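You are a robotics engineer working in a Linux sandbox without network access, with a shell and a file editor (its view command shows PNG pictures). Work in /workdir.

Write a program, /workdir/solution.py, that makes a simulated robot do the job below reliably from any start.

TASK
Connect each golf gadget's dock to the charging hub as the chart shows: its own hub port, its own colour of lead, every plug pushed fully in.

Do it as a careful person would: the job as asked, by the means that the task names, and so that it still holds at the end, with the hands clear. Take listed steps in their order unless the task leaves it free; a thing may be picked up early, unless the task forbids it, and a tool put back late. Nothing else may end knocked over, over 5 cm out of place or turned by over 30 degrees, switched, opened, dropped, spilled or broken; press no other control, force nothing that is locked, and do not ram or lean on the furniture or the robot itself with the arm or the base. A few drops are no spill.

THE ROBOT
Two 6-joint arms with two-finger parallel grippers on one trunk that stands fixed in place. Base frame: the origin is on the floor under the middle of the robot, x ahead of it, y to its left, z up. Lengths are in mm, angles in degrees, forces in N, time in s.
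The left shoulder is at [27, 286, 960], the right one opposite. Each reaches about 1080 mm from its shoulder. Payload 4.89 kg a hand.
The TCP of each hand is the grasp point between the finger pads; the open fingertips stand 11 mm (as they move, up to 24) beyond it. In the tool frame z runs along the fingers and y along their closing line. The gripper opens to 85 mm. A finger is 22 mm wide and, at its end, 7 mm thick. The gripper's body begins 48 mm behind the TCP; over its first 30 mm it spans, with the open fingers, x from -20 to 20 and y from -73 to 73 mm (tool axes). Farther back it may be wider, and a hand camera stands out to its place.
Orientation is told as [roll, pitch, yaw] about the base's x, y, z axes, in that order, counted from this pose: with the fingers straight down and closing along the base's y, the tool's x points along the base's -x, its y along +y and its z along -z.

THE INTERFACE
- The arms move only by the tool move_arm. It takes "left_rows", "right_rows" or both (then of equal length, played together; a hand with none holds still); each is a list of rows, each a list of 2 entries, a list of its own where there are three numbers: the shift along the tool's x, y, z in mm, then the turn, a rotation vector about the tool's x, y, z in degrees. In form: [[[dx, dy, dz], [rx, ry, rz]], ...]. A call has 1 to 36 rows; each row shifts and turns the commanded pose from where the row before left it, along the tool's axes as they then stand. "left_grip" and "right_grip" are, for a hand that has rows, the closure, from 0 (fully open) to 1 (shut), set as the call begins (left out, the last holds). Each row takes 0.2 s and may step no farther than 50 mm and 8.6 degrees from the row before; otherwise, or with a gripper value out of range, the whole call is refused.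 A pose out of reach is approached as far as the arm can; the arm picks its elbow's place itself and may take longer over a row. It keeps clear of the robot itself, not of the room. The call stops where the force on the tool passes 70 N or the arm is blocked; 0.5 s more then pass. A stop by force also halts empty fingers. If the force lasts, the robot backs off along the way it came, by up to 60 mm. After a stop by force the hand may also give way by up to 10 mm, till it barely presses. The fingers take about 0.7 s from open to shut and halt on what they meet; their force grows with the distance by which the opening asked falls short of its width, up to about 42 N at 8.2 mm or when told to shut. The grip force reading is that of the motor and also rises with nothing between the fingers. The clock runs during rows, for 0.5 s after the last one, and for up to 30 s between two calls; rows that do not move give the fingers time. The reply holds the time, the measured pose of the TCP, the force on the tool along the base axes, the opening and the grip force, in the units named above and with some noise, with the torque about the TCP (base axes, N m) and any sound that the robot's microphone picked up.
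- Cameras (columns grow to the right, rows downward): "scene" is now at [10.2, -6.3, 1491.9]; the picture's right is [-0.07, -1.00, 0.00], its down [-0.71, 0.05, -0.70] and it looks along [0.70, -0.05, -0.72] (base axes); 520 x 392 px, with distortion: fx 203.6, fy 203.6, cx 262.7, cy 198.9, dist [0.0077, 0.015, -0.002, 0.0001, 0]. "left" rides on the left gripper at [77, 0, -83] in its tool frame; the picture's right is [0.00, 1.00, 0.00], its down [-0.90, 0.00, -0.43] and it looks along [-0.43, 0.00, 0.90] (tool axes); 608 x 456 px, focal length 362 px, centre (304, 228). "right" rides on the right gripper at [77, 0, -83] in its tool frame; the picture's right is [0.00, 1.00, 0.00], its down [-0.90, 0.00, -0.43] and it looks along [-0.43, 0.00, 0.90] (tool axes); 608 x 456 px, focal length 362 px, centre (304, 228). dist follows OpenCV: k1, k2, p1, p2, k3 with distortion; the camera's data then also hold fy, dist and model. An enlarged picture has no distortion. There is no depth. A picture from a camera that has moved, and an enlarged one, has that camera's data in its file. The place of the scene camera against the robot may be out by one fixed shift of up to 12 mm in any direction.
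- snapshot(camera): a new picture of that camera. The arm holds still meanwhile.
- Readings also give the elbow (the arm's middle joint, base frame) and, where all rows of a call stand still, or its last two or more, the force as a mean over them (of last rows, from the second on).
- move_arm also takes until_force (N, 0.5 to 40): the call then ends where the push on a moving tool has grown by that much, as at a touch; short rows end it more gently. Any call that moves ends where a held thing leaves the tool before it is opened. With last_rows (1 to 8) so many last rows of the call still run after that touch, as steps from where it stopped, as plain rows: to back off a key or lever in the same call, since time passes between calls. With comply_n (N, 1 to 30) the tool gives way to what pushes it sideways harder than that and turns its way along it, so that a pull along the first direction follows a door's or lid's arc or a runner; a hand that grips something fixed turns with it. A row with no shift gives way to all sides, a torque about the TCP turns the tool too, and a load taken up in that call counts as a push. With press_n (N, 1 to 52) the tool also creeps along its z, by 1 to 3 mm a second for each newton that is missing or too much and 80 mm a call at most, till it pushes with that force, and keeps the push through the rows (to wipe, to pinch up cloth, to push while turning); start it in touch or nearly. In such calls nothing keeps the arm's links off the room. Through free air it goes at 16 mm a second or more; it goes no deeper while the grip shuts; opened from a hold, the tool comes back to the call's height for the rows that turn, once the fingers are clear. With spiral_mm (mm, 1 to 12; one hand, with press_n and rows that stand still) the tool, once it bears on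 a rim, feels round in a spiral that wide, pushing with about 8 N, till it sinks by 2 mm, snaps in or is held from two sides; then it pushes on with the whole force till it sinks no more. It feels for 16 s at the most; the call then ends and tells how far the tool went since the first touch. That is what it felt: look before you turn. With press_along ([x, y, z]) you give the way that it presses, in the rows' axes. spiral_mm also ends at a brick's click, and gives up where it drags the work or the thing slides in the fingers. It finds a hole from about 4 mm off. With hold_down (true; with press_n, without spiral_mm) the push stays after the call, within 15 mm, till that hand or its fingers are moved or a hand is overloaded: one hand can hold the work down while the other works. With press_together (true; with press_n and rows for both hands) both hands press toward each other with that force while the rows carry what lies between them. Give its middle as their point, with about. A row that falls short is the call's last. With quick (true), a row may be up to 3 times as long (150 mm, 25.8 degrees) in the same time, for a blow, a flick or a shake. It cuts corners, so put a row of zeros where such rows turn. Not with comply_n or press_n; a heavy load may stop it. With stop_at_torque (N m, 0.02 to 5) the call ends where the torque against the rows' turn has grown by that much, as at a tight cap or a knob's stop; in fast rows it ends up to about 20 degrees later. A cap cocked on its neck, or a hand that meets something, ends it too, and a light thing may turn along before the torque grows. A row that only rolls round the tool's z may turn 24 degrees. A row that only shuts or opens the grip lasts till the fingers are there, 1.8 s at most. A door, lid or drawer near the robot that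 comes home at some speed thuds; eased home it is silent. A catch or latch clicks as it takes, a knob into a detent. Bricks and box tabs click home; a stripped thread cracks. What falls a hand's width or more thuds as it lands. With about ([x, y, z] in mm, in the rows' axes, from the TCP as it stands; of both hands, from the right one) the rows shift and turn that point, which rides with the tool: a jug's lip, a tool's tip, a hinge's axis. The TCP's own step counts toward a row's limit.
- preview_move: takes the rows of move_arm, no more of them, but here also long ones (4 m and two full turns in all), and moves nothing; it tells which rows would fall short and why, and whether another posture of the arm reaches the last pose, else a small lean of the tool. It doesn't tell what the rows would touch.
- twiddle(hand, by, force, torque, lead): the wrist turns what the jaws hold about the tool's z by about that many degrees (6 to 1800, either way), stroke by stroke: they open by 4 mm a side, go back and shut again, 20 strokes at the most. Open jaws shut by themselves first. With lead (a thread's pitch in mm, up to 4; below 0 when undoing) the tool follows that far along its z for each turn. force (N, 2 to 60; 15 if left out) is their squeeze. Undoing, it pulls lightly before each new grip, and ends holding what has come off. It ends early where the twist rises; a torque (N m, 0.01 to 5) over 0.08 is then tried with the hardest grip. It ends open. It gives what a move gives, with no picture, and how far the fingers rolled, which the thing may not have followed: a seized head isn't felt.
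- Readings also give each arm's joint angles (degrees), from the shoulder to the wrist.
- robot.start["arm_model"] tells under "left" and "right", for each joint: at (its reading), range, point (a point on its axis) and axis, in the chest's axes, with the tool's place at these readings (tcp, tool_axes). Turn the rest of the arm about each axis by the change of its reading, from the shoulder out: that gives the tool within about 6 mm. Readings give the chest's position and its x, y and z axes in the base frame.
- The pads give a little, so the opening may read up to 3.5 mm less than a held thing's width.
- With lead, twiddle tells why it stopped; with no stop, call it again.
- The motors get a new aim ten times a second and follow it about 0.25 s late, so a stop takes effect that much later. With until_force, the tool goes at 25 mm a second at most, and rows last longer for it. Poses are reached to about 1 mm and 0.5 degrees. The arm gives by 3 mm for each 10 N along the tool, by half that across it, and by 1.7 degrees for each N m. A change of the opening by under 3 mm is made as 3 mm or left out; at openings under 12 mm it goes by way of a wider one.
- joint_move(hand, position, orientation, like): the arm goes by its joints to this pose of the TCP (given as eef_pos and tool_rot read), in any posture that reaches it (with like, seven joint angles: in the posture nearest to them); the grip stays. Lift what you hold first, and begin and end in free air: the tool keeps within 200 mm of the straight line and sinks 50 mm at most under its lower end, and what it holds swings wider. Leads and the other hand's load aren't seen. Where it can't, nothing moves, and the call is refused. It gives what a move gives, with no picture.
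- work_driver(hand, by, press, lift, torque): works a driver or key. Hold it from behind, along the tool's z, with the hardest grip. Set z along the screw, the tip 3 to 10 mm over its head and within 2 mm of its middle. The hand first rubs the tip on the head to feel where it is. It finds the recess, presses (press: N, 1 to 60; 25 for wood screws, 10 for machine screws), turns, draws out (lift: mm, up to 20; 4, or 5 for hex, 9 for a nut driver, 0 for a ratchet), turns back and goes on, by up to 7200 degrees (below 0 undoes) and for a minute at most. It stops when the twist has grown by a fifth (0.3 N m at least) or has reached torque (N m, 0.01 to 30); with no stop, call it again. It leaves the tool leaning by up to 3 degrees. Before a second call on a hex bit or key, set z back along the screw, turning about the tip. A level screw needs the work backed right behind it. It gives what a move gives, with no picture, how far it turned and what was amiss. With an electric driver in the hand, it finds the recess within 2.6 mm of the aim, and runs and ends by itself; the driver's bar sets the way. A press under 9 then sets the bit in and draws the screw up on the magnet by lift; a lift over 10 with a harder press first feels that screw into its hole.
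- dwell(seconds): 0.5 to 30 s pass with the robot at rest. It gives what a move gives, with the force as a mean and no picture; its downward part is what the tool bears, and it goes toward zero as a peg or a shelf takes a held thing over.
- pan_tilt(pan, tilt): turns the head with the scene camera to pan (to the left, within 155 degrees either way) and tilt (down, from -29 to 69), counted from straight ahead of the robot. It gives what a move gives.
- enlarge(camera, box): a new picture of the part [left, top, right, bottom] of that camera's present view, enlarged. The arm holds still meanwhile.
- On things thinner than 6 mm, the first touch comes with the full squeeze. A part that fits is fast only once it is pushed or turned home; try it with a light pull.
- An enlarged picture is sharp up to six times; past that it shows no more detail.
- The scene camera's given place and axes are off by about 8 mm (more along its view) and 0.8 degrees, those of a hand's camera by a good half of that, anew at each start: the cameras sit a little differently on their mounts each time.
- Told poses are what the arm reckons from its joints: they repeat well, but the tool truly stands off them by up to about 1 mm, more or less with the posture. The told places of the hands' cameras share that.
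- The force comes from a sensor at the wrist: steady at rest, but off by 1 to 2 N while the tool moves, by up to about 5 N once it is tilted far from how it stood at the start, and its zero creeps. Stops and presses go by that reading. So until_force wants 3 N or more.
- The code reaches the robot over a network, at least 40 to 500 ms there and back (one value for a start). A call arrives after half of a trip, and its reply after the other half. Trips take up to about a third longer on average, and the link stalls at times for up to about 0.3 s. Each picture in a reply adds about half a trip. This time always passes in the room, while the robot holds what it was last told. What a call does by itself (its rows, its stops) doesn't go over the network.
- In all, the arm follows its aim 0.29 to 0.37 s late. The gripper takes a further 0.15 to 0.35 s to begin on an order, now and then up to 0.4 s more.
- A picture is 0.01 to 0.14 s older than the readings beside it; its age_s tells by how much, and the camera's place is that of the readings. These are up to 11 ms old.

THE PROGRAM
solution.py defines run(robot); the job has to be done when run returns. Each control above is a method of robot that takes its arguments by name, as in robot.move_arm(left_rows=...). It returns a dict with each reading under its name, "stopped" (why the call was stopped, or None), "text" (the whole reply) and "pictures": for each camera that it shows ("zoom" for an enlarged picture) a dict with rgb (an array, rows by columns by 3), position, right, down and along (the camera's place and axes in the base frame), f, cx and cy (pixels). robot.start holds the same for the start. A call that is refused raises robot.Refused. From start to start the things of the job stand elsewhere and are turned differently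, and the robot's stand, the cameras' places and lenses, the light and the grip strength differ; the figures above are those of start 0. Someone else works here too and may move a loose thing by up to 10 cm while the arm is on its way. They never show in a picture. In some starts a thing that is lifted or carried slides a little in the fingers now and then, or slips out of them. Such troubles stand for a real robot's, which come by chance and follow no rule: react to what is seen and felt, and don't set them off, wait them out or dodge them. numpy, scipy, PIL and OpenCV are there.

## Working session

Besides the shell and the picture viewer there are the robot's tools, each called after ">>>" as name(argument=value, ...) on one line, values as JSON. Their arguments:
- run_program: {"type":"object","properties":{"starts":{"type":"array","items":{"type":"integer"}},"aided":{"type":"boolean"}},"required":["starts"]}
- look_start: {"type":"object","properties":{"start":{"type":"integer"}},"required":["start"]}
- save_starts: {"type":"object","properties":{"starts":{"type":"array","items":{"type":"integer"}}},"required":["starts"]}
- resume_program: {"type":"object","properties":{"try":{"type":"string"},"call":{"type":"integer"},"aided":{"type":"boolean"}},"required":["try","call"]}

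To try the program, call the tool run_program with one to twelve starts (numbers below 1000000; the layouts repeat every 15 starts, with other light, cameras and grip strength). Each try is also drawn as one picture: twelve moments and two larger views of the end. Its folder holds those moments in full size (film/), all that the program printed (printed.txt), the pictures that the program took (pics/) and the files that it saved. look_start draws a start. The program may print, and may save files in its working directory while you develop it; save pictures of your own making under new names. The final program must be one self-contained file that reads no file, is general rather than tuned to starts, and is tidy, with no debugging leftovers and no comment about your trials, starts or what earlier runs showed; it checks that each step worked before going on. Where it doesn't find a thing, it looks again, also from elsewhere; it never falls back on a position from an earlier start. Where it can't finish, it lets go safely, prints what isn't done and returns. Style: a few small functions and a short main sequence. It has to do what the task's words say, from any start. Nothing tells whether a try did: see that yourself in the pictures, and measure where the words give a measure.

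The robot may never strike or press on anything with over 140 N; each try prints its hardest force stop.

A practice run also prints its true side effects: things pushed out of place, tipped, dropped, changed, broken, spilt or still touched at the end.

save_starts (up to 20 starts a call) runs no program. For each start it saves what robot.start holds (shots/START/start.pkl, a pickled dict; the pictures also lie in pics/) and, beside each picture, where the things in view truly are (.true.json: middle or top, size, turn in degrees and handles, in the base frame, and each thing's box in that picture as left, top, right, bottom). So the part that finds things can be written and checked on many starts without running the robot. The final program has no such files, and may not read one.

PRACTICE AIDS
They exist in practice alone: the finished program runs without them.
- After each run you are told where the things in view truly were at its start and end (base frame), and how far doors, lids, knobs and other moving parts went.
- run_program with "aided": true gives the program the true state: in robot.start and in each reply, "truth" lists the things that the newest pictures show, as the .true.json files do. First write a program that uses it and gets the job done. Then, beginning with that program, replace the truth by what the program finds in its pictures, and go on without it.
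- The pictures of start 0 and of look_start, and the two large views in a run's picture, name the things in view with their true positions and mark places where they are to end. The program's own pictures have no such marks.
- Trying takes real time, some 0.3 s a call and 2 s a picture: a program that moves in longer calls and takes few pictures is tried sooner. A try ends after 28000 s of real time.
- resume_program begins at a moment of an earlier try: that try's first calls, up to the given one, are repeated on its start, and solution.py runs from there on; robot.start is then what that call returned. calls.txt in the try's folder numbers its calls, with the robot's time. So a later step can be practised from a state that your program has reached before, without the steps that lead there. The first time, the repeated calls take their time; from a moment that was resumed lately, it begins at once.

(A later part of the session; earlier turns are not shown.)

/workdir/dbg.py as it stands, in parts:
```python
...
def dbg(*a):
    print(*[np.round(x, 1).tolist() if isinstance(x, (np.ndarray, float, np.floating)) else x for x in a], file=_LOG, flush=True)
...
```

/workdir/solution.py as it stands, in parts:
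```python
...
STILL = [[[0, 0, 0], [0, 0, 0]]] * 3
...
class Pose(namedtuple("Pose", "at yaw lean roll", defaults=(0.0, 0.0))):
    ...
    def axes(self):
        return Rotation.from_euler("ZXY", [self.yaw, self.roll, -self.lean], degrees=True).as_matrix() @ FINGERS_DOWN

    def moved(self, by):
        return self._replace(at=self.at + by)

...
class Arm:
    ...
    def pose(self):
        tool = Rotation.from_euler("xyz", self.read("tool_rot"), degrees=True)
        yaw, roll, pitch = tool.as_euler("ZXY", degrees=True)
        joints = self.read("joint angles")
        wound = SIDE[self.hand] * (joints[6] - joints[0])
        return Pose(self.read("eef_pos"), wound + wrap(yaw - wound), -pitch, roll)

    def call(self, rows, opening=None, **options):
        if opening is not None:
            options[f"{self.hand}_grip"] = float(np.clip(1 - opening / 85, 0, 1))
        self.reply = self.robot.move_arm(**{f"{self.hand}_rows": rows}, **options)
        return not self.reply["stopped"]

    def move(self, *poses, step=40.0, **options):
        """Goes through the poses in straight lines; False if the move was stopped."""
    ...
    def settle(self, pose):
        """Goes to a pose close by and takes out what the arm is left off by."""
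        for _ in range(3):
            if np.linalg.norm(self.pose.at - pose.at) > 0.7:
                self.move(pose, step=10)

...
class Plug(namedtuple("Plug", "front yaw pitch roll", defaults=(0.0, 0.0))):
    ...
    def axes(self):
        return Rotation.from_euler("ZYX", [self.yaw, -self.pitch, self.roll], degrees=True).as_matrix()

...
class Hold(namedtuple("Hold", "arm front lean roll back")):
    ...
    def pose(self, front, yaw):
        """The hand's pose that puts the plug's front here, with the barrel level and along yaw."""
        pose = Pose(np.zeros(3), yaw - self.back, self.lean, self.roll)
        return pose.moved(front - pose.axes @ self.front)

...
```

```bash
cd /workdir && cat src/e_hold.py src/f_job.py dbg.py build.sh
```

```text
# ---------------------------------------------------------------- holding plugs

class Hold(namedtuple("Hold", "arm front lean roll back")):
    """How a plug sits in a hand: its front in tool axes, the hand's lean and roll that make it level, and
    back, 0 if its barrel points away from the camera and 180 if toward it."""

    @classmethod
    def planned(cls, arm, lean, roll=0, back=0, rise=1.5):
        """The hold got on a lying plug with the fingertips this far above its underside."""
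        axes = Pose(np.zeros(3), 0, lean, roll).axes
        tips = rise - HALF + abs(11 * np.sin(np.radians(lean))) + abs(19 * np.sin(np.radians(roll)))
        front = np.array([PINCH * np.cos(np.radians(back)), 0, -tips]) @ axes + [0, 0, FINGERTIP]
        return cls(arm, front, lean, roll, back)

    def pose(self, front, yaw):
        """The hand's pose that puts the plug's front here, with the barrel level and along yaw."""
        pose = Pose(np.zeros(3), yaw - self.back, self.lean, self.roll)
        return pose.moved(front - pose.axes @ self.front)

    def poses(self, front, yaw, opening=2 * HALF):
        """The same for each way round that the wrist can go there, as far as the hand has room."""
        poses = [self.pose(front, self.back + wrap(yaw - self.back) + turns) for turns in (0, -360, 360)]
        return [pose for pose in poses if abs(pose.yaw) < 230 and possible(self.arm, pose, opening)
                and reachable(self.arm.hand, pose.moved(CRUISE * UP))]

    def before(self, socket, gap, above=0.0):
        rig = self.arm.rig
        return self.pose(rig.sockets[socket] - gap * rig.inward + above * UP, rig.yaw)

    def suits(self, socket):
        return not (self.back or self.roll) and 0 <= self.lean < 38 and possible(self.arm, self.before(socket, 0), margin=0.5)

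    @property
    def plug(self):
        pose = self.arm.pose
        pitch = (pose.lean - self.lean) * np.cos(np.radians(self.back))
        return Plug(pose.at + pose.axes @ self.front, pose.yaw + self.back, pitch)

    def holding(self, plug):
        """This hold, corrected to where the plug is."""
        pose = self.arm.pose
        return self._replace(front=(plug.front - pose.at) @ pose.axes, lean=pose.lean - plug.pitch * np.cos(np.radians(self.back)))

    @property
    def filled(self):
        return abs(self.arm.read("opening") - 2 * HALF) < 2


GRASPS = sorted((abs(skew) + abs(lean - 10) / 3 + 2 * abs(roll), skew, lean, roll, back) for skew, lean, roll, back
                in product((0, -12, 12, -22, 22), (10, 2, 24, 32, 42, -15), (0, -12, 12), (0, 180)))


def plan_grasp(arms, plug, rise=1.5, socket=None):
    """(cost, hold, pose) of the handiest grasp, one that suits the socket if that is given, or None.
    The closing fingers may have to turn the plug by a small skew."""
    for (cost, skew, lean, roll, back), arm in product(GRASPS, arms):
        hold = Hold.planned(arm, lean, roll, back, rise)
        if socket is None or hold.suits(socket):
            yaw = plug.yaw + skew
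            for pose in hold.poses(plug.along(-PINCH) + PINCH * turn("z", yaw)[:, 0], yaw, GAPE):
                return cost, hold, pose
    return None


def measure(arm, colour, plug, hover):
    """Flies to the hover pose and measures the plug from there and from aside; None if it isn't there."""
    sides = [hover.moved(way * hover.axes[:, 1] + 10 * UP) for way in (110, -110)]
    sides = [pose for pose in sides if possible(arm, pose, GAPE, margin=10)][:1]
    views = []
    for pose in sides + [hover]:
        (arm.move if views else arm.fly)(pose, opening=GAPE)
        views.append(arm.zoom(plug.middle, 120))
    plug, _ = fit_plug(views[-1:], colour, plug, (8, 8, 0.1, 20, 0.5, 2))
    plug, share = fit_plug(views, colour, plug, (3, 3, 0.7, 5, 2, 6))
    dbg("   hover", arm.rig.local(plug.middle), np.array(plug[1:]), round(share, 2))
    for view in views: note("hover", view, colour, plug, arm.pose)
    return plug if share > 0.55 else None


def inspect(hold, colour):
    """The hold as the hand's camera shows it, or None if the fingers have no such plug."""
    if not hold.filled:
        return None
    view = hold.arm.zoom(hold.plug.middle, 75)
    plug, share = fit_plug([view], colour, hold.plug, (4, 1, 0.01, 0.01, 0.01, 0.01))
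    dbg("   inspect", (plug.front - hold.plug.front) @ plug.axes, round(share, 2)); note("inspect", view, colour, plug, hold.arm.pose)
    return hold.holding(plug) if share > 0.4 else None


def close_on(hold, colour, plug, goal):
    """Lowers the open fingers to the goal and shuts them on the plug. Gives the hold, or None after letting go."""
    arm = hold.arm
    arm.move(goal.moved(max(arm.pose.at[2] - goal.at[2] - 15, 30) * UP), goal.moved(24 * UP))
    arm.settle(goal.moved(20 * UP))
    if arm.move(goal, step=3, until_force=8) or arm.pose.at[2] < goal.at[2] + 2.5:
        arm.grip(0)
        turned = Plug(np.zeros(3), arm.pose.yaw + hold.back, plug.pitch)
        hold = inspect(hold.holding(turned._replace(front=plug.along(-PINCH) + turned.along(PINCH))), colour)
        if hold:
            return hold
    let_go(arm)
    return None


def let_go(arm):
    arm.grip(GAPE)
    back = -4 * turn("z", arm.pose.yaw)[:, 0]
    arm.move(arm.pose.moved(back + 3 * UP), arm.pose.moved(back + 55 * UP), until_force=20)


def carry(hold, *poses):
    """Moves with the plug, stopping if its cord snags; False if it did or if the plug is gone."""
    return hold.arm.move(*poses, step=20, until_force=12) and hold.filled


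def push_home(hold, socket):
    """Pushes the held plug into the socket before it, feeling for the hole; True once it has snapped in."""
    arm, rig = hold.arm, hold.arm.rig
    arm.move(hold.before(socket, -4), step=1.2, until_force=6)
    heard, widest = arm.reply["text"], BARREL + 6
    for force in (24, 36, 48):
        dbg("   push", force, rig.local(hold.plug.front) - SOCKETS[socket])
        if (rig.sockets[socket] - hold.plug.front) @ rig.inward > widest:
            break
        arm.call(STILL, press_n=force, press_along=(rig.inward @ arm.pose.axes).tolist(), spiral_mm=5)
        if "snap" in heard + arm.reply["text"]:
            dbg("   snapped", force, rig.local(hold.plug.front) - SOCKETS[socket])
            return True
        widest = BARREL - 3
    return False


def seated_gap(arm, colour, socket):
    """How far the plug stands out of the socket by the hand's camera; infinite if no such plug is there."""
    home = Plug(arm.rig.sockets[socket], arm.rig.yaw)
    view = arm.zoom(home.middle, 90)
    plug, share = fit_plug([view], colour, home, (3, 1, 0.01, 1, 0.5, 3))
    dbg("   seated", (plug.front - home.front) @ home.axes, round(share, 2)); note("seated", view, colour, plug, arm.pose)
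    return (home.front - plug.front) @ arm.rig.inward if share > 0.4 else np.inf


# ---------------------------------------------------------------- the job

class Table:
    """The leads on the table: what the hands' cameras last showed of them, and which plugs are in."""

    def __init__(self, arms):
        self.arms, self.rig, self.views = arms, arms[0].rig, {}
        self.seated, self.failed = {}, []

    def look(self, x=-80, y=370):
        for arm in self.arms:
            arm.fly(Pose(arm.rig.world([x, y * SIDE[arm.hand], 320]), arm.rig.yaw), opening=85)
            self.views[arm] = arm.look()
            arm.park()

    def anchor(self, colour):
        """The socket that holds the other end of this lead, if any."""
        return next((socket for socket, own in self.seated.items() if own == colour), None)

    def loose_plugs(self, colour):
        """(plug, support) for the loose plugs of a colour in the last views."""
        found = []
        for arm, view in self.views.items():
            seated = view.project(arm.rig.sockets[list(self.seated)] - BODY / 2 * arm.rig.inward)
            found += [(plug, share) for plug, share in find_plugs(view, colour, arm.rig)
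                      if all(np.linalg.norm(seated - view.project(plug.middle), axis=1) * view.pixel_size(plug.middle) > 14)]
        return found

    def places(self, colours, height=3):
        """Where these colours show in the last views, taken to lie at this height, in the rig's frame."""
        places = [np.full((1, 3), 1000.0)]
        for arm, view in self.views.items():
            pixels = np.argwhere(sum(view.mask(colour) for colour in colours))[:, ::-1]
            seen = arm.rig.local(view.on_plane(pixels, arm.rig.world([0, 0, height])))
            places.append(seen[SIDE[arm.hand] * seen[:, 1] > -30])
        return np.vstack(places)

    def room(self, colour, plugs, reach):
        """How far each of the plugs lies from the other leads, between these distances along it."""
        clutter = cKDTree(self.places(set(HUES) - {colour})[:, :2])
        points = self.rig.local(np.array([plug.along(np.arange(*reach, 8)) for plug in plugs]))
        return clutter.query(points[..., :2])[0].min(axis=1)

    def choose(self, colour, socket):
        """(plug, rise, socket it can go to directly) for the loose plug that is best to take, or None."""
        for place in ((-80, 370), (-120, 180), (0, 470), (-190, 330)):
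            self.look(*place)
            choices = []
            for plug, share in self.loose_plugs(colour):
                room = self.room(colour, [plug], (-28, 0))[0]
                failures = sum(np.linalg.norm(plug.middle - failed) < 15 for failed in self.failed)
                rise = 5.0 if room < 18 or failures % 2 else 1.5
                trouble = 60 * failures + 6 * max(22 - room, 0) + 150 * (1 - share)
                for target, detour in ((socket, 0), (None, 80)):
                    plan = failures < 3 and plan_grasp(self.arms, plug, rise, target)
                    choices += [(trouble + detour + plan[0], plug, rise, target)] if plan else []
            dbg(" choices", [(round(c[0]), self.rig.local(c[1].middle).round().tolist(), round(c[1].yaw), c[2], c[3]) for c in choices])
            if choices:
                return min(choices, key=lambda choice: choice[0])[1:]
        return None

    def clear_spots(self, colour, origin, wished):
        """Plugs that would lie clear of the other leads, about as far from origin as wished and pointing away from it."""
        spots, costs = [], []
        for x, y in product(range(-110, 180, 10), range(-500, 501, 10)):
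            middle = self.rig.world([x, y, HALF])
            distance = np.linalg.norm((middle - origin)[:2])
            if wished - 120 < distance < wished + 20 and (x < -20 or abs(y) > 300):
                spots.append(Plug.about(middle, heading(middle - origin)))
                costs.append(abs(distance - wished) / 12 + max(220 - abs(y), 0) / 3 + abs(x + 70) / 20)
        return [spots[k] for k in np.argsort(costs - np.minimum(self.room(colour, spots, (-70, 11)), 45))]


def take(table, colour, socket):
    """Takes a loose plug of this colour, by a hold that suits the socket if there is one. Gives the hold or None."""
    plug, rise, target = table.choose(colour, socket) or (None, 0, 0)
    if plug is None:
        return None
    _, hold, hover = plan_grasp(table.arms, plug, rise, target)
    dbg(" take", hold.arm.hand, hover.at, np.array(hover[1:]), hold.back)
    seen = measure(hold.arm, colour, plug, hover.moved(80 * UP))
    plan = seen and plan_grasp([hold.arm], seen, rise, target)
    if plan:
        _, hold, goal = plan
        if np.abs(np.subtract(goal[1:], hover[1:])).max() > 15:
            hold.arm.fly(goal.moved(80 * UP))
    hold = plan and close_on(hold, colour, seen, goal)
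    if not hold:
        table.failed.append(plug.middle)
    return hold


def bring(table, hold, colour, goal):
    """Carries the plug to the goal. If the lead's other end is loose, the whole lead is first lifted clear of the
    table and that end is landed on a clear spot. False if the plug was lost, or snagged and was let go of."""
    arm, rig, start = hold.arm, hold.arm.rig, hold.arm.pose
    if table.anchor(colour) is None:
        behind = -turn("z", goal.yaw + hold.back)[:, 0]
        for spot in table.clear_spots(colour, goal.at + 35 * behind, 320):
            landing = goal._replace(at=spot.along(BARREL) - SAG * behind + HANG * UP)
            if SIDE[arm.hand] * rig.local(spot.middle)[1] > 0 and possible(arm, landing.moved(35 * UP)):
                break
        dbg(" far", rig.local(spot.along(BARREL)), spot.yaw)
        path = [start.moved((CRUISE - 20) * UP), landing.moved(35 * UP), landing, goal]
        if carry(hold, *path[:2]):
            arm.call(STILL * 3); film(arm.robot, colour, arm)
        path = path[2:]
    else:
        x, y, _ = rig.local(start.at)
        path = [start.moved(25 * UP), start._replace(at=rig.world([-70, y if x > 0 else 0.8 * y, 115])), goal]
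    if carry(hold, *path):
        return True
    if hold.filled:
        arm.move(start.moved(max(arm.pose.at[2] - start.at[2], 0) * UP), start, step=20, until_force=12)
    let_go(arm)
    return False


def lay_aside(table, hold, colour, socket):
    """Lays the held plug down on a clear spot from which it can be taken straight to the socket."""
    arm, rig, anchor = hold.arm, hold.arm.rig, table.anchor(colour)
    origin = rig.world([60, SIDE[arm.hand] * 520, 0]) if anchor is None else rig.sockets[anchor] - 70 * rig.inward
    poses = (pose for spot in table.clear_spots(colour, origin, 290) for pose in hold.poses(spot.front, spot.yaw, GAPE)
             if plan_grasp(table.arms, spot, socket=socket))
    rest = next(poses, None)
    dbg(" rest", rest and rig.local(rest.at), rest and rest.yaw)
    if rest is None or bring(table, hold, colour, rest.moved(70 * UP)):
        arm.move(rest or arm.pose.moved(-150 * UP), step=8, until_force=6)
        let_go(arm)


def unplug(table, colour, socket):
    """Pulls a seated plug out of its socket again. Gives the hold or None."""
    holds = [Hold.planned(arm, lean) for lean in (10, 24) for arm in table.arms]
    hold = next(hold for hold in holds if hold.suits(socket))
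    arm = hold.arm
    arm.fly(hold.before(socket, 0, 80), opening=GAPE)
    hold = close_on(hold, colour, Plug(arm.rig.sockets[socket], arm.rig.yaw), hold.before(socket, 0))
    if hold:
        arm.move(hold.before(socket, 25), step=2)
        del table.seated[socket]
    return hold


def plug_in(table, hold, colour, socket):
    """Puts the held plug into the socket, or else lays it down where it can be taken again."""
    arm = hold.arm
    if hold.suits(socket):
        if not bring(table, hold, colour, hold.pose(arm.rig.world([-35, SOCKETS[socket, 1], 105]), arm.rig.yaw)):
            return
        for _ in range(2):
            seen = carry(hold, hold.before(socket, 22)) and inspect(hold, colour)
            if not seen:
                break
            arm.settle(seen.before(socket, 15))
            if push_home(seen, socket):
                let_go(arm)
                if seated_gap(arm, colour, socket) < 3:
                    table.seated[socket] = colour
                return
        dbg(" FAILED")
        arm.move(hold.before(socket, 30), hold.before(socket, 40, 40), step=10)
    if hold.filled:
        lay_aside(table, hold, colour, socket)
    else:
        let_go(arm)


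def connect(table, colour, sockets):
    """Plugs a lead into its sockets, the hub's first. A lead whose loose end can't be had is taken by its seated end."""
    misses = 0
    for _ in range(14):
        empty = [socket for socket in sockets if socket not in table.seated]
        if not empty:
            break
        dbg("==", colour, empty[0])
        if misses >= 3 and len(empty) == 1:
            hold, empty, misses = unplug(table, colour, table.anchor(colour)), sockets, 0
        else:
            hold = take(table, colour, empty[0])
            misses = 0 if hold else misses + 1
        if hold:
            plug_in(table, hold, colour, empty[0])
        for arm in table.arms:
            arm.park()


def clear_hub(table, wiring):
    """Lays aside the loose leads that lie over the hub."""
    table.look()
    for colour, (port, _) in wiring.items():
        x, y, _ = table.places([colour], HUB[1][2]).T
        dbg("over hub", colour, np.sum((x > -15) & (x < 55) & (abs(y) < 110)))
        if table.anchor(colour) is None and np.sum((x > -15) & (x < 55) & (abs(y) < 110)) > 60:
            hold = take(table, colour, port) or take(table, colour, port)
            if hold:
                lay_aside(table, hold, colour, port)
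                hold.arm.park()


def survey(robot, arms):
    """Finds the rig, then lets each hand measure it and its own camera's mount from several sides."""
    ahead = np.array([800.0, 0, 800])
    for arm in arms:
        arm.move(Pose(np.array([480.0, 600.0 * SIDE[arm.hand], 1080.0]), 0.0))
    scene = View(robot.start["pictures"]["scene"])
    rig = spot_rig(View(enlarged(robot, "scene", scene, ahead, 800)), ahead)
    for arm in arms:
        s, sightings = SIDE[arm.hand], []
        for distance, yaw, lean, y in ((300, 0, 22, 0), (240, -35, 30, 40), (240, 35, 30, -20), (230, 0, 0, 0),
                                       (210, 0, 42, 50), (200, 0, 20, -50)):
            arm.move(aim(rig.world([20, s * y, 25]), distance, rig.yaw + s * yaw, lean))
            view = arm.look()
            rig = rig if sightings else spot_rig(view, rig.world([40, 0, 50]))
            sightings.append((view.picture, find_rings(view, rig, 12)))
            rig, arm.mount = adjust(rig, sightings)
        arm.rig = rig
        dbg(rig.origin, rig.yaw, arm.mount)
        arm.park()


def run(robot):
    arms = [Arm(robot, hand) for hand in SIDE]
    survey(robot, arms)
    table = Table(arms)
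    wiring = {"red": (2, 5), "yellow": (3, 9), "blue": (4, 7), "purple": (1, 8), "green": (0, 6)}
    clear_hub(table, wiring)
    for colour, sockets in wiring.items():
        connect(table, colour, sockets)
        film(robot)
    print("empty", sorted(set(range(10)) - set(table.seated)))


# ---- development wrapper
import pickle as _pk, time as _time, traceback as _tb
_LOG = open("debug.txt", "w"); _NOTES = open("notes.pkl", "wb"); _P = [None]
def dbg(*a):
    print(*[np.round(x, 1).tolist() if isinstance(x, (np.ndarray, float, np.floating)) else x for x in a], file=_LOG, flush=True)
def note(kind, view, colour, plug, pose):
    pic = {k: v for k, v in view.picture.items() if k != "rgb"}
    truth = _P[0].truth
    truth = [t for t in (truth["things"] if isinstance(truth, dict) else truth or []) if t["name"] == colour + " plug"]
    _pk.dump(dict(kind=kind, n=_P[0].n, png=cv2.imencode(".png", view.rgb)[1], pic=pic, at=view.at, axes=view.axes, colour=colour, plug=tuple(plug), pose=tuple(pose), truth=truth), _NOTES); _NOTES.flush()
    for t in truth:
        if np.linalg.norm(plug.middle - t["centre"]) < 20: dbg("      truth", t["centre"], wrap(t["yaw"] - 90), t.get("tilt"), "mine", plug.along(-15.5), wrap(plug.yaw))
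def film(robot, colour=None, arm=None):
    enlarged(robot, "scene", View(robot.start["pictures"]["scene"]), np.array((720, 0, 880 if colour else 780), float), 1100 if colour else 900)
    truth = _P[0].truth
    for t in (truth["things"] if isinstance(truth, dict) else truth or []):
        if colour and t["name"] == colour + " plug": dbg("      hang", t["centre"] - arm.pose.at, t.get("tilt"), "z", t["centre"][2])
class _Proxy:
    def __init__(s, r): s._r = r; s.start = r.start; s.Refused = r.Refused; s.n = 0; s.truth = r.start.get("truth"); _P[0] = s
    def __getattr__(s, name):
        f = getattr(s._r, name)
        def g(**k):
            out = f(**k); s.n += 1
            if out.get("truth") is not None and out.get("pictures"): s.truth = out["truth"]
            if name == "move_arm":
                h = "left" if "left_rows" in k else "right"
                extra = [l for l in out["text"].split("\n") if l and not l.startswith(("left_", "right_", "chest", "head", "time_s", "left joints", "right joints"))]
                dbg(f"  #{s.n} t={out['time_s']:.0f}", h[0], len(k[h + '_rows']), " ".join(f"{a[-7:]}={np.round(b, 2).tolist()}" for a, b in k.items() if not a.endswith(("rows", "along"))), out[h + "_eef_pos"], out[h + "_tool_rot"], "F", out[h + "_wrist_force"], "w", out[h + "_opening"], "STOP" if out["stopped"] else "", [e.replace("; the commanded pose is now the measured one", "").replace("stopped in ", "")[:130] for e in extra] or "")
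            else:
                dbg(f"  #{s.n}", name, k)
            return out
        return g
_run = run
def run(robot):
    t = _time.time()
    try: _run(_Proxy(robot))
    except Exception: dbg(_tb.format_exc()); print(_tb.format_exc()[-300:])
    dbg("real", _time.time() - t, "cpu", _time.process_time())
cd /workdir && cat src/[a-z]_*.py dbg.py > solution.py && python3 -c "import ast;ast.parse(open('solution.py').read())" && wc -l solution.py
```

```bash
cd /workdir && cat summ.py sec.sh notes.py && python3 summ.py runs/011_start* 2>&1 | cut -c1-220 | head -150; ls runs/011_start0 runs/011_start0/pics | head -40
```

```text
import sys,re,glob
for d in sys.argv[1:]:
    out=[];cur=None
    for l in open(d+'/debug.txt'):
        l=l.rstrip()
        if l.startswith('=='):
            w=l.split(); cur=[w[1][0]+w[2]+':']; out.append(cur)
        elif cur is None:
            if l.startswith(' rest'): out.append(['(clear)'])
        elif l.startswith(' choices []'): cur.append('N')
        elif l.startswith(' take'): cur.append('T' if l.endswith(' 0') else 'Tb')
        elif l.startswith('   hover'):
            if float(l.split()[-1])<0.75: cur.append('h'+l.split()[-1])
        elif l.startswith('   inspect'):
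            v=eval(l[l.index('['):l.index(']')+1]); cur.append(f'i{v[0]:+.0f}' if float(l.split()[-1])>=0.5 else 'i?'+l.split()[-1])
        elif l.startswith(' rest'): cur.append('R')
        elif l.startswith('   push'): cur.append('p')
        elif l.startswith('   snapped'): cur.append('S'+l.split()[1])
        elif l.startswith('   seated'):
            v=eval(l[l.index('['):l.index(']')+1]); cur.append(f'g{v[0]:+.1f}/'+l.split()[-1])
        elif l.startswith(' FAILED'): cur.append('FAIL')
        elif l.startswith('Traceback'): cur.append('CRASH')
        elif l.startswith('real'): out.append(['real',l.split()[1]])
        elif l.startswith('  #') and 'STOP' in l:
            if 'force=12' in l: cur.append('snag' if 'force on' in l else 'lost')
            elif 'force=8' in l: cur.append('touch')
            elif 'force=20' in l: cur.append('upstop')
            elif 'force=' not in l and 'press' not in l: cur.append('HARD')
    print(d[5:],' | '.join(' '.join(c) for c in out)); print()
# sec.sh run pattern nth
awk -v pat="$2" -v n="$3" '/^==/{on=0} $0~pat{c++; if(c==n) on=1} on' runs/$1/debug.txt | sed -E 's/the force on the tool changed by as much as was asked.*//; s/\((left|right) hand\)//; s/the (left|right) tool went since the first touch/went/' | cut -c1-${4:-200}
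import pickle,glob,json,sys
exec(''.join(open(f).read() for f in sorted(glob.glob('/workdir/src/[a-z]_*.py'))))
np.set_printoptions(suppress=True,linewidth=200,precision=2)
def load(run):
    out=[]
    with open(run+'/notes.pkl','rb') as f:
        while True:
            try: n=pickle.load(f)
            except EOFError: break
            v=View(dict(n['pic'],rgb=cv2.imdecode(n['png'],1))); v.at,v.axes=n['at'],n['axes']
            n['view']=v; n['plug']=Plug(*n['plug']); n['pose']=Pose(*n['pose']); n['run']=run; out.append(n)
    return out
def draw(n,plug=None,mask=None):
    v=n['view']; im=v.rgb.copy()
    if mask is not None:
        for e in edge_pixels(mask).astype(int): im[e[1],e[0]]=(255,0,255)
    for o in outlines(v,plug or n['plug']): cv2.polylines(im,[o.round().astype(np.int32)],True,(0,255,255),1)
    im=np.ascontiguousarray(im[::-1,::-1,::-1]); cv2.putText(im,f"{n['run'][-9:]} #{n['n']}",(5,22),0,0.7,(0,0,255),2)
    return im
def sheet(ims,out,cols=4,size=(420,315)):
    ims=[cv2.resize(i,size,interpolation=cv2.INTER_AREA) for i in ims]
    while len(ims)%cols: ims.append(ims[0]*0)
    cv2.imwrite(out,np.vstack([np.hstack(ims[i:i+cols]) for i in range(0,len(ims),cols)]))
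011_start0 r2: T i-0 i-2 p S24 g+3.3/0.9 | r5: T i+0 i-1 p S24 g+1.5/1.0 | y3: T i-0 i+1 p p p snag FAIL R | y3: T i+1 i+0 p S24 g+2.9/0.8 | y9: T i+0 i+1 p p p snag FAIL R | y9: T i+0 i-2 p p p snag FAIL R | y9: T i+1 i

011_start11 r2: Tb i+0 R | r2: T i-1 i+1 p S24 g+0.5/1.0 | r5: T i+0 i-0 p S24 g+1.5/1.0 | y3: T i+4 i-1 p S24 g+0.2/1.0 | y9: T i+1 i-0 p p p snag FAIL R | y9: T i+1 i+1 p p S36 g+1.7/1.0 | b4: T i+0 i+2 p S24 g+0.2/1.0

011_start14 r2: T i-0 i+1 p S24 g+4.8/0.8 | r5: T i+1 i-0 p p p S48 g+0.9/0.9 | y3: T i+1 i-1 p S24 g+2.8/0.9 | y9: T i+1 i-1 p S24 g+1.7/0.9 | b4: T h0.7 i+1 i-0 p S24 g-0.3/1.0 | b7: T i+1 i-1 p p p i-1 p S24 g+0.2/0.9

011_start5 r2: T i-0 i+0 p S24 g+0.2/1.0 | r5: T i+2 i-1 p p p snag FAIL R | r5: T i+2 i-1 p S24 g-0.2/0.9 | y3: T i+0 i-0 p S24 g+2.8/0.8 | y9: T i?0.4 R | y9: T i+1 i+0 p p p snag FAIL R | y9: T i+1 i-1 p p p snag FAIL

011_start7 (clear) | r2: T i+2 i+2 p S24 g+0.6/1.0 | r5: T i+0 i-0 p p p S48 g+0.9/1.0 | y3: T i+0 i+0 p p p snag FAIL R | y3: T i+0 i+0 p S24 g+0.4/1.0 | y9: T i+2 i-1 p p p S48 g+0.5/1.0 | b4: T h0.7 i+0 i+2 p S24 g+3.

011_start8 r2: T i+0 i+0 p S24 g+2.2/0.9 | r5: T i-1 i+0 p S24 g+1.2/1.0 | y3: T i-0 i+0 p S24 g+2.4/0.8 | y9: T touch i+2 i+0 p S24 g+0.6/1.0 | b4: T i+1 i+1 p S24 g-0.6/1.0 | b7: T i+2 i-4 p p p snag FAIL R | b7: T h0.

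runs/011_start0:
calls.txt
debug.txt
film
film.png
notes.pkl
pics
printed.txt
solution.py

runs/011_start0/pics:
000_left.json
000_left.png
000_right.json
000_right.png
000_scene.json
000_scene.png
004_zoom.json
004_zoom.png
007_left.json
007_left.png
009_left.json
009_left.png
012_left.json
012_left.png
014_left.json
014_left.png
018_left.json
018_left.png
021_left.json
021_left.png
025_right.json
025_right.png
028_right.json
028_right.png
030_right.json
030_right.png
033_right.json
033_right.png
035_right.json
```

View /workdir/v/top_a.png

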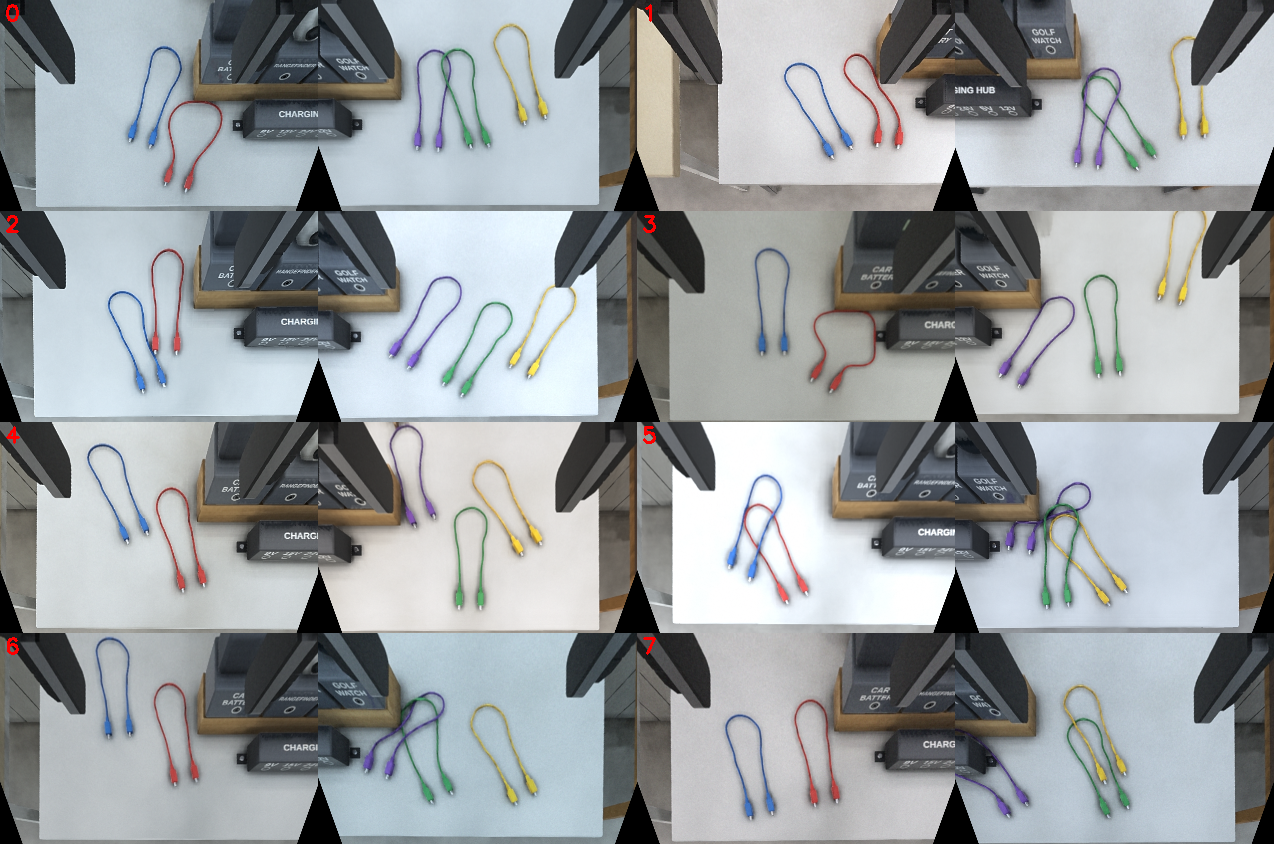

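View /workdir/v/top_b.png

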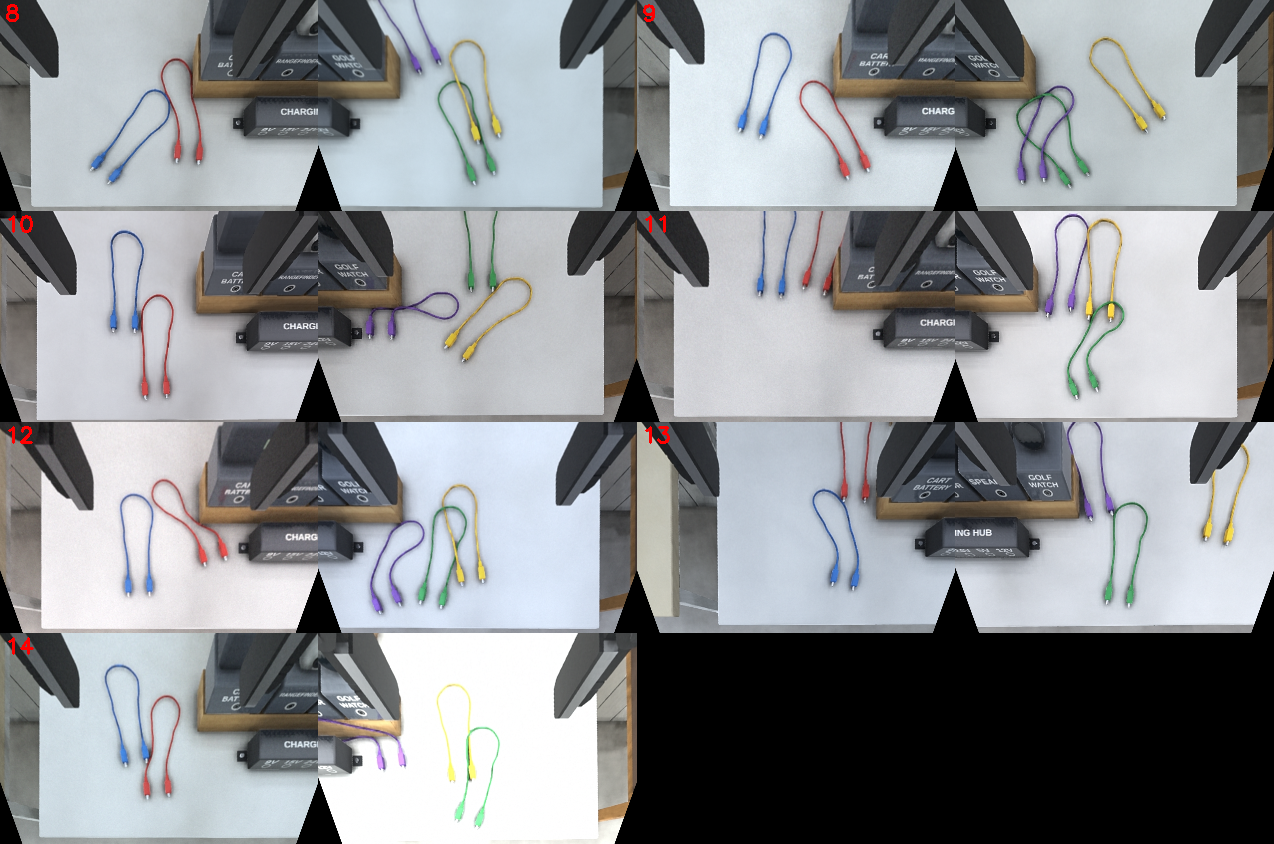

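```bash
cd /workdir && grep -h -A1 -B3 "   push 24" runs/011_start0/debug.txt | sed -E 's/the force on the tool changed by as much as was asked.*//; s/\((left|right) hand\)//; s/the (left|right) tool went since the first touch/went/' | cut -c1-260 | head -90
```

```text
  #53 t=151 l 1  [704.8, 43.8, 782.5] [0.0, -12.1, -0.4] F [0.0, 1.3, -0.3] w 12.8  
  #54 t=152 l 1  [705.6, 44.4, 781.1] [0.1, -11.5, 0.1] F [-0.1, 1.2, -0.5] w 12.8  
  #55 t=155 l 16 l_force=6 [713.1, 43.7, 781.6] [-0.1, -11.7, -0.1] F [-0.7, 1.0, -0.4] w 12.8 STOP ["row 10 : 
   push 24 [-7.2, -0.4, -0.4]
  #56 t=165 l 3 press_n=24 iral_mm=5 [722.0, 43.9, 783.9] [0.6, -6.0, -1.2] F [-2.0, 0.8, 2.1] w 12.8 STOP ['went: [8.3, 0.0, 2.3]', 'heard: snap', 'row 3 : it sank and bears again, or is held from two sides']
--
  #75 t=203 l 1  [784.2, 212.9, 836.9] [-0.3, -25.1, 0.1] F [-0.1, 1.7, -0.8] w 12.8  
  #76 t=204 l 1  [784.0, 212.0, 838.3] [0.2, -25.2, -0.6] F [-0.3, 2.1, -0.6] w 12.8  
  #77 t=207 l 17 l_force=6 [795.7, 212.5, 837.9] [0.2, -24.9, -0.2] F [0.7, 2.6, -1.3] w 12.8 STOP ["row 13 : 
   push 24 [-3.6, 0.1, -0.1]
  #78 t=215 l 3 press_n=24 iral_mm=5 [801.2, 212.9, 839.1] [-1.1, -22.4, 0.9] F [-1.1, 2.7, 2.0] w 12.8 STOP ['went: [5.2, 0.3, 1.0]', 'heard: snap', 'row 3 : it sank and bears again, or is held from two sides']
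--
  #103 t=292 r 1  [704.7, 2.2, 779.7] [-0.2, -11.0, 0.1] F [0.7, 0.7, 0.4] w 12.8  
  #104 t=293 r 1  [705.6, 2.2, 780.9] [0.2, -11.6, 0.0] F [0.5, 0.8, -0.5] w 12.8  
  #105 t=295 r 16 l_force=6 [712.6, 2.0, 780.3] [0.2, -11.6, 0.0] F [0.5, 0.7, -0.4] w 12.8 STOP ["row 9 : 
   push 24 [-7.7, -0.4, -0.2]
  #106 t=307 r 3 press_n=24 iral_mm=5 [718.8, 2.1, 783.7] [-1.6, -4.2, 1.8] F [-1.3, -0.5, 0.4] w 12.8 STOP ['went: [5.6, -0.2, 3.2]', 'row 3 : it sank and bears again, or is held from two sides']
--
  #136 t=459 r 1  [703.6, 2.7, 780.6] [0.1, -11.4, 0.3] F [0.4, 1.1, -0.9] w 12.8  
  #137 t=460 r 1  [704.4, 2.5, 780.4] [-0.5, -11.3, 0.0] F [0.2, 0.7, -0.5] w 12.8  
  #138 t=463 r 16 l_force=6 [715.5, 2.1, 780.5] [-0.1, -11.6, -0.1] F [1.7, 1.3, -1.3] w 12.8 STOP ["row 12 : 
   push 24 [-3.7, -0.2, -0.4]
  #139 t=467 r 3 press_n=24 iral_mm=5 [720.7, 2.2, 781.2] [-1.0, -9.6, 0.1] F [-1.4, 0.3, -0.7] w 12.8 STOP ['went: [4.7, 0.2, 0.6]', 'heard: snap', 'row 3 : it sank and bears again, or is held from two sides']
--
      truth [787.0, -139.0, 815.0] 0.0 92 mine [788.0, -138.9, 814.1] -0.1
  #158 t=506 r 1  [782.6, -138.2, 835.4] [0.0, -26.9, -0.2] F [0.7, 1.6, -1.1] w 12.8  
  #159 t=509 r 16 l_force=6 [792.6, -138.6, 835.8] [-0.1, -26.5, -0.3] F [1.6, 1.7, -1.2] w 12.8 STOP ["row 12 : 
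   push 24 [-5.2, -0.4, -0.3]
  #160 t=526 r 3 press_n=24 iral_mm=5 [794.6, -138.3, 835.6] [-3.2, -26.7, 1.9] F [-3.8, 5.7, -2.9] w 12.8  ['went: [1.8, 0.6, -0.4]']
--
  #186 t=620 r 1  [783.4, -137.8, 834.7] [0.1, -30.9, -0.1] F [0.8, 1.6, -0.9] w 12.8  
  #187 t=621 r 1  [784.3, -137.5, 835.9] [-0.4, -30.9, 0.2] F [0.6, 1.6, -0.2] w 12.8  
  #188 t=624 r 16 l_force=6 [790.7, -138.2, 835.0] [-0.6, -30.8, -0.3] F [0.2, -0.1, -0.9] w 12.8 STOP ["row 9 : 
   push 24 [-8.2, -1.0, -0.5]
  #189 t=641 r 3 press_n=24 iral_mm=5 [794.3, -140.5, 836.8] [2.1, -28.0, 0.7] F [-9.2, -0.1, 2.1] w 12.8  ['went: [3.2, -2.3, 1.8]']
--
      truth [785.0, -139.0, 816.0] 0.0 92 mine [787.4, -138.7, 814.2] -0.1
  #214 t=725 r 1  [781.8, -138.0, 835.0] [0.0, -29.9, -0.1] F [0.4, 1.1, -0.7] w 12.8  
  #215 t=728 r 16 l_force=6 [791.4, -138.7, 834.4] [-0.2, -29.2, 0.1] F [1.0, 1.2, -1.2] w 12.8 STOP ["row 12 : 
   push 24 [-5.1, -0.6, -0.9]
  #216 t=737 r 3 press_n=24 iral_mm=5 [799.9, -138.4, 836.6] [-0.3, -25.1, -1.0] F [-0.7, 1.3, 0.5] w 12.8 STOP ['went: [8.0, 0.4, 1.9]', 'heard: snap', 'row 3 : it sank and bears again, or is held from two sides']
--
  #241 t=816 l 1  [705.7, -40.8, 782.6] [-0.3, -10.6, 0.3] F [0.2, 0.7, -0.4] w 12.8  
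  #242 t=816 l 1  [704.7, -40.1, 782.7] [0.2, -10.6, -0.3] F [0.2, 1.1, -0.4] w 12.8  
  #243 t=819 l 17 l_force=6 [713.8, -40.4, 781.6] [0.2, -11.0, -0.3] F [1.6, 0.6, -2.9] w 12.8 STOP ["row 11 : 
   push 24 [-6.2, 0.2, -0.7]
  #244 t=827 l 3 press_n=24 iral_mm=5 [722.7, -39.9, 782.7] [-0.6, -7.6, 0.1] F [-1.6, 0.8, 0.3] w 12.8 STOP ['went: [6.7, 0.3, 1.1]', 'heard: snap', 'row 3 : it sank and bears again, or is held from two sides']
--
  #263 t=873 l 1  [784.2, 30.2, 837.7] [-0.3, -25.7, 0.0] F [-0.3, 2.2, -1.0] w 12.8  
  #264 t=874 l 1  [783.1, 29.9, 838.0] [0.2, -25.8, -0.2] F [0.0, 2.0, -1.3] w 12.8  
  #265 t=877 l 16 l_force=6 [793.9, 29.6, 837.2] [0.2, -25.4, -0.2] F [1.8, 1.7, -0.9] w 12.8 STOP ["row 13 : 
   push 24 [-4.1, -0.4, -0.6]
  #266 t=894 l 3 press_n=24 iral_mm=5 [796.4, 30.6, 838.3] [-1.2, -23.9, 0.1] F [-3.7, -5.8, -14.3] w 13.2  ['went: [2.2, 1.1, 0.8]']
--
      truth [784.0, 29.0, 816.0] 0.0 91 mine [784.4, 29.3, 816.5] -0.1
  #291 t=996 l 1  [783.9, 30.0, 838.0] [-0.1, -25.6, -0.1] F [0.3, 2.2, -0.7] w 12.8  
  #292 t=1000 l 16 l_force=6 [793.7, 29.8, 837.5] [0.0, -25.3, -0.1] F [1.4, 2.4, -0.8] w 12.8 STOP ["row 12 : 
   push 24 [-4.5, 0.1, -0.6]
  #293 t=1011 l 3 press_n=24 iral_mm=5 [800.4, 29.9, 841.6] [2.0, -17.1, -2.3] F [-1.5, 2.7, -1.7] w 12.8 STOP ['went: [6.1, 0.1, 4.1]', 'row 3 : it sank and bears again, or is held from two sides']
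--
      truth [786.0, 30.0, 816.0] 0.0 92 mine [785.5, 30.7, 816.8] -0.0
  #317 t=1097 l 1  [783.0, 29.4, 838.0] [-0.2, -25.9, 0.0] F [-0.1, 2.9, -0.9] w 12.8  
  #318 t=1100 l 16 l_force=6 [792.6, 29.9, 837.5] [-0.2, -25.9, 0.0] F [0.4, 3.3, -1.6] w 12.8 STOP ["row 12 : 
   push 24 [-5.1, -0.1, -0.2]
  #319 t=1117 l 3 press_n=24 iral_mm=5 [794.8, 30.8, 837.7] [-2.9, -25.3, 1.2] F [-4.3, 4.3, -7.3] w 12.8  ['went: [1.9, 1.1, 0.1]']
--
  #355 t=1248 r 1  [704.3, 86.1, 782.2] [0.1, -11.3, 0.0] F [1.0, 0.9, -0.8] w 12.8  
  #356 t=1250 r 1  [703.2, 86.1, 781.1] [-0.4, -10.7, 0.1] F [0.4, 0.9, -0.8] w 12.8  
  #357 t=1253 r 17 l_force=6 [713.3, 86.1, 780.4] [0.1, -10.8, 0.0] F [0.3, 1.6, -3.1] w 12.8 STOP ["row 13 : 
   push 24 [-5.6, -0.1, -1.6]
  #358 t=1262 r 3 press_n=24 iral_mm=5 [720.2, 87.8, 781.6] [-2.0, -7.4, -2.2] F [-1.6, 1.2, -0.7] w 12.8 STOP ['went: [6.7, 1.7, 1.2]', 'heard: snap', 'row 3 : it sank and bears again, or is held from two sides']
--
      truth [784.0, -56.0, 817.0] 0.0 92 mine [786.1, -55.6, 815.1] -0.0
  #379 t=1306 r 1  [782.3, -54.9, 836.7] [0.2, -27.6, -0.1] F [1.0, 1.4, -0.6] w 12.8  
  #380 t=1309 r 16 l_force=6 [793.3, -55.8, 834.7] [0.0, -27.9, -0.2] F [0.8, 1.2, -1.9] w 12.8 STOP ["row 12 : 
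   push 24 [-3.5, -1.4, -1.4]
  #381 t=1318 r 3 press_n=24 iral_mm=5 [799.6, -54.6, 835.9] [-0.6, -25.8, -2.1] F [-1.8, 1.2, 0.3] w 13.2 STOP ['went: [6.0, 1.0, 0.8]', 'heard: snap', 'row 3 : it sank and bears again, or is held from two sides']
--
  #408 t=1398 r 1  [703.7, 127.6, 782.0] [0.0, -13.0, -0.2] F [0.3, 1.1, -0.4] w 12.8  
  #409 t=1399 r 1  [703.8, 128.5, 780.8] [0.0, -13.0, -0.2] F [0.5, 0.7, -0.3] w 12.8  
  #410 t=1402 r 17 l_force=6 [712.3, 128.2, 779.8] [0.0, -13.2, 0.2] F [1.5, 1.2, -3.5] w 12.8 STOP ["row 10 : 
   push 24 [-7.0, 0.5, -1.5]
  #411 t=1405 r 3 press_n=24 iral_mm=5 [721.5, 128.4, 780.8] [-0.8, -10.9, 0.2] F [-0.6, 0.2, -0.7] w 12.8 STOP ['went: [7.2, 0.3, 0.8]', 'heard: snap', 'row 3 : it sank and bears again, or is held from two sides']
--
      truth [785.0, 115.0, 816.0] -180.0 92 mine [786.7, 115.3, 815.1] -0.3
  #447 t=1488 r 1  [782.3, 116.1, 839.3] [0.4, -28.2, 0.1] F [0.6, 1.4, -1.7] w 12.8  
  #448 t=1492 r 16 l_force=6 [793.0, 116.5, 839.5] [-0.2, -27.8, 0.3] F [2.5, 1.1, -0.8] w 12.8 STOP ["row 11 : 
   push 24 [-4.4, 0.1, 0.2]
  #449 t=1509 r 3 press_n=24 iral_mm=5 [798.4, 117.3, 843.5] [-3.7, -19.6, 2.1] F [-1.0, 6.1, -2.6] w 12.8  ['went: [5.0, 1.1, 3.9]']
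--
```

```bash
cd /workdir && python3 summ.py runs/011_start* 2>&1 | fold -w 230
```

```text
011_start0 r2: T i-0 i-2 p S24 g+3.3/0.9 | r5: T i+0 i-1 p S24 g+1.5/1.0 | y3: T i-0 i+1 p p p snag FAIL R | y3: T i+1 i+0 p S24 g+2.9/0.8 | y9: T i+0 i+1 p p p snag FAIL R | y9: T i+0 i-2 p p p snag FAIL R | y9: T i+1 i-0 p S24 g
+1.8/0.9 | b4: T i+1 i-2 p S24 g+3.3/0.9 | b7: T i+0 i-0 p p p snag FAIL R | b7: T i+1 i-1 p p p snag FAIL R | b7: T i+0 i-1 p p p S48 g+1.3/0.9 | p1: T touch | p1: T i+1 i+1 p S24 g+2.9/0.8 | p8: T i+2 i-1 p S24 g+1.2/1.0 | g0: T
 i+0 i+0 p S24 g+5.2/0.8 | g6: T i-4 R | g6: T i+0 i-0 p p p snag FAIL R | g6: T i+2 i-0 p p p S48 g+1.5/1.0 | real 2465.2

011_start11 r2: Tb i+0 R | r2: T i-1 i+1 p S24 g+0.5/1.0 | r5: T i+0 i-0 p S24 g+1.5/1.0 | y3: T i+4 i-1 p S24 g+0.2/1.0 | y9: T i+1 i-0 p p p snag FAIL R | y9: T i+1 i+1 p p S36 g+1.7/1.0 | b4: T i+0 i+2 p S24 g+0.2/1.0 | b7: T i
-1 i+0 p p p i+2 p p p FAIL R | b7: T i+2 i+1 p p p snag FAIL R | b7: T h0.7 i+0 i+3 p p p i+2 p p p FAIL R | b7: T h0.7 i+0 i+0 p p p snag FAIL R | b7: T i-1 i-0 p p S36 g+1.1/1.0 | p1: T touch | p1: T i+2 R | p1: T i-1 i-1 p p S
36 g+5.3/0.7 | p8: T i+1 i+2 p S24 g+6.7/0.6 | g0: T h0.7 i-0 i+1 p S24 g+0.5/0.9 | g6: T i+0 i+1 p p p snag FAIL R | g6: T i+3 i+1 p p S36 g+1.1/1.0 | real 2999.9

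011_start14 r2: T i-0 i+1 p S24 g+4.8/0.8 | r5: T i+1 i-0 p p p S48 g+0.9/0.9 | y3: T i+1 i-1 p S24 g+2.8/0.9 | y9: T i+1 i-1 p S24 g+1.7/0.9 | b4: T h0.7 i+1 i-0 p S24 g-0.3/1.0 | b7: T i+1 i-1 p p p i-1 p S24 g+0.2/0.9 | p1: T t
ouch | p1: Tb h0.6 i-1 R snag snag | p1: Tb h0.3 | p1: Tb h0.5 | p1: Tb h0.5 | p1: Tb i-1 R | p1: N T h0.6 i+1 i-0 p S24 g+3.5/0.9 | p8: N N N N | p8: N N N N | p8: N N N N | p8: i+4 i-3 p S24 g+0.1/0.9 | p8: T i+0 i-1 p S24 g+1.0
/1.0 | g0: T i+1 i-1 p p p snag FAIL R | g0: T h0.7 i+1 i-0 p S24 g+0.9/1.0 | g6: T i+1 i-2 p p p snag FAIL R | g6: T i-6 i+6 p p S36 g+1.8/0.8 | real 2261.4

011_start5 r2: T i-0 i+0 p S24 g+0.2/1.0 | r5: T i+2 i-1 p p p snag FAIL R | r5: T i+2 i-1 p S24 g-0.2/0.9 | y3: T i+0 i-0 p S24 g+2.8/0.8 | y9: T i?0.4 R | y9: T i+1 i+0 p p p snag FAIL R | y9: T i+1 i-1 p p p snag FAIL R | y9: T
 i+1 i-1 p p p snag FAIL R | y9: T i+0 i-0 p p p snag FAIL R | y9: T i+0 i-0 p p p snag FAIL R | y9: T i+1 i-0 p p p snag FAIL R | y9: T i+1 i-2 p p p snag FAIL R | y9: T i+1 i-1 p p p snag FAIL R | y9: T i+0 i-0 p p p snag FAIL R
 | y9: T i-0 i-1 p p p i+0 p p S36 g+1.8/1.0 | b4: T i+2 i-0 p S24 g+3.3/0.8 | b7: T i+1 i-1 p S24 g+0.9/1.0 | p1: T HARD touch | p1: T i+2 i+1 p S24 g-0.1/0.9 | p8: T i+0 i+0 p p p snag FAIL R | p8: T i+0 i-0 p p S36 g+0.8/1.0 | 
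g0: T touch | g0: T touch | g0: T i+1 i+1 p S24 g+0.4/0.9 | g6: T i+1 i-1 p p S36 g+1.5/1.0 | real 3179.0

011_start7 (clear) | r2: T i+2 i+2 p S24 g+0.6/1.0 | r5: T i+0 i-0 p p p S48 g+0.9/1.0 | y3: T i+0 i+0 p p p snag FAIL R | y3: T i+0 i+0 p S24 g+0.4/1.0 | y9: T i+2 i-1 p p p S48 g+0.5/1.0 | b4: T h0.7 i+0 i+2 p S24 g+3.0/0.9 | b7
: T i+1 i+1 p S24 g+1.2/1.0 | p1: T i+0 i-1 p S24 g+0.4/1.0 | p8: T i+1 i-0 p p p snag FAIL R | p8: T i+1 i+0 p S24 g+0.8/1.0 | g0: T i-0 i-0 p S24 g+0.1/0.9 | g6: T i+1 i-0 p p S36 g+1.2/1.0 | real 1845.8

011_start8 r2: T i+0 i+0 p S24 g+2.2/0.9 | r5: T i-1 i+0 p S24 g+1.2/1.0 | y3: T i-0 i+0 p S24 g+2.4/0.8 | y9: T touch i+2 i+0 p S24 g+0.6/1.0 | b4: T i+1 i+1 p S24 g-0.6/1.0 | b7: T i+2 i-4 p p p snag FAIL R | b7: T h0.6 i+1 i+4 
p p p S48 g+0.6/1.0 | p1: Tb i-2 R | p1: T i+1 i+0 p S24 g-0.0/1.0 | p8: T i+0 i+3 p p p S48 g+0.7/1.0 | g0: T h0.7 i+1 i+2 p S24 g+0.1/0.9 | g6: T i+0 i+1 p p p snag FAIL R | g6: T i+3 i+2 p S24 g+1.4/1.0 | real 1701.5
```

```bash
cd /workdir && sed -n 155,162p runs/011_start0/calls.txt | cut -c1-200; cat > e6.py <<'EOF'
def run(robot):
    arm = Arm(robot, "right")
    p0 = arm.pose
    X = np.array([1.0,0,0])
    for name,dy,dz,dl in (("press",0,0,0),("rows",0,0,0),("press",1.5,0,0),("press",0,1.5,0),("press",0,-1.5,0),("press",0,0,3),("press",0,0,-3),("rows",1.5,0,0),("rows",0,1.5,0),("rows",0,-1.5,0),("press",3,0,0),("press",0,3,0),("press",0,-3,0)):
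        dbg("==", name, dy, dz, dl)
        p = p0.moved(np.array([0,dy,dz]))
        if dl:
            tip = p.at + p.axes @ np.array([-8,0,26.0]) + 14*X
            q = p._replace(lean=p.lean+dl)
            p = q._replace(at=tip + q.axes @ (p.axes.T @ (p.at - tip)))
        arm.settle(p); arm.move(p, step=10)
        arm.move(p.moved(19*X), step=1.2, until_force=6)
        if name == "press":
            for f in (18, 30, 42):
                arm.call(STILL*2, press_n=f, press_along=(X @ arm.pose.axes).tolist())
                if "snap" in arm.reply["text"]: break
        else:
            for f in (18, 30, 40):
                arm.move(p.moved(26*X), step=1.2, until_force=f)
                if "snap" in arm.reply["text"]: break
        arm.move(p.moved(8*X), p.moved(-2*X), step=1.5)
        arm.move(p0, step=5)
EOF
cat src/[a-z]_*.py e6.py dbg.py > solution.py
```

```text
155 499.4 s move_arm
156 504.3 s move_arm
157 504.5 s enlarge
158 505.8 s move_arm
159 508.8 s move_arm
160 526.2 s move_arm
161 544.4 s move_arm
162 559.8 s move_arm
```

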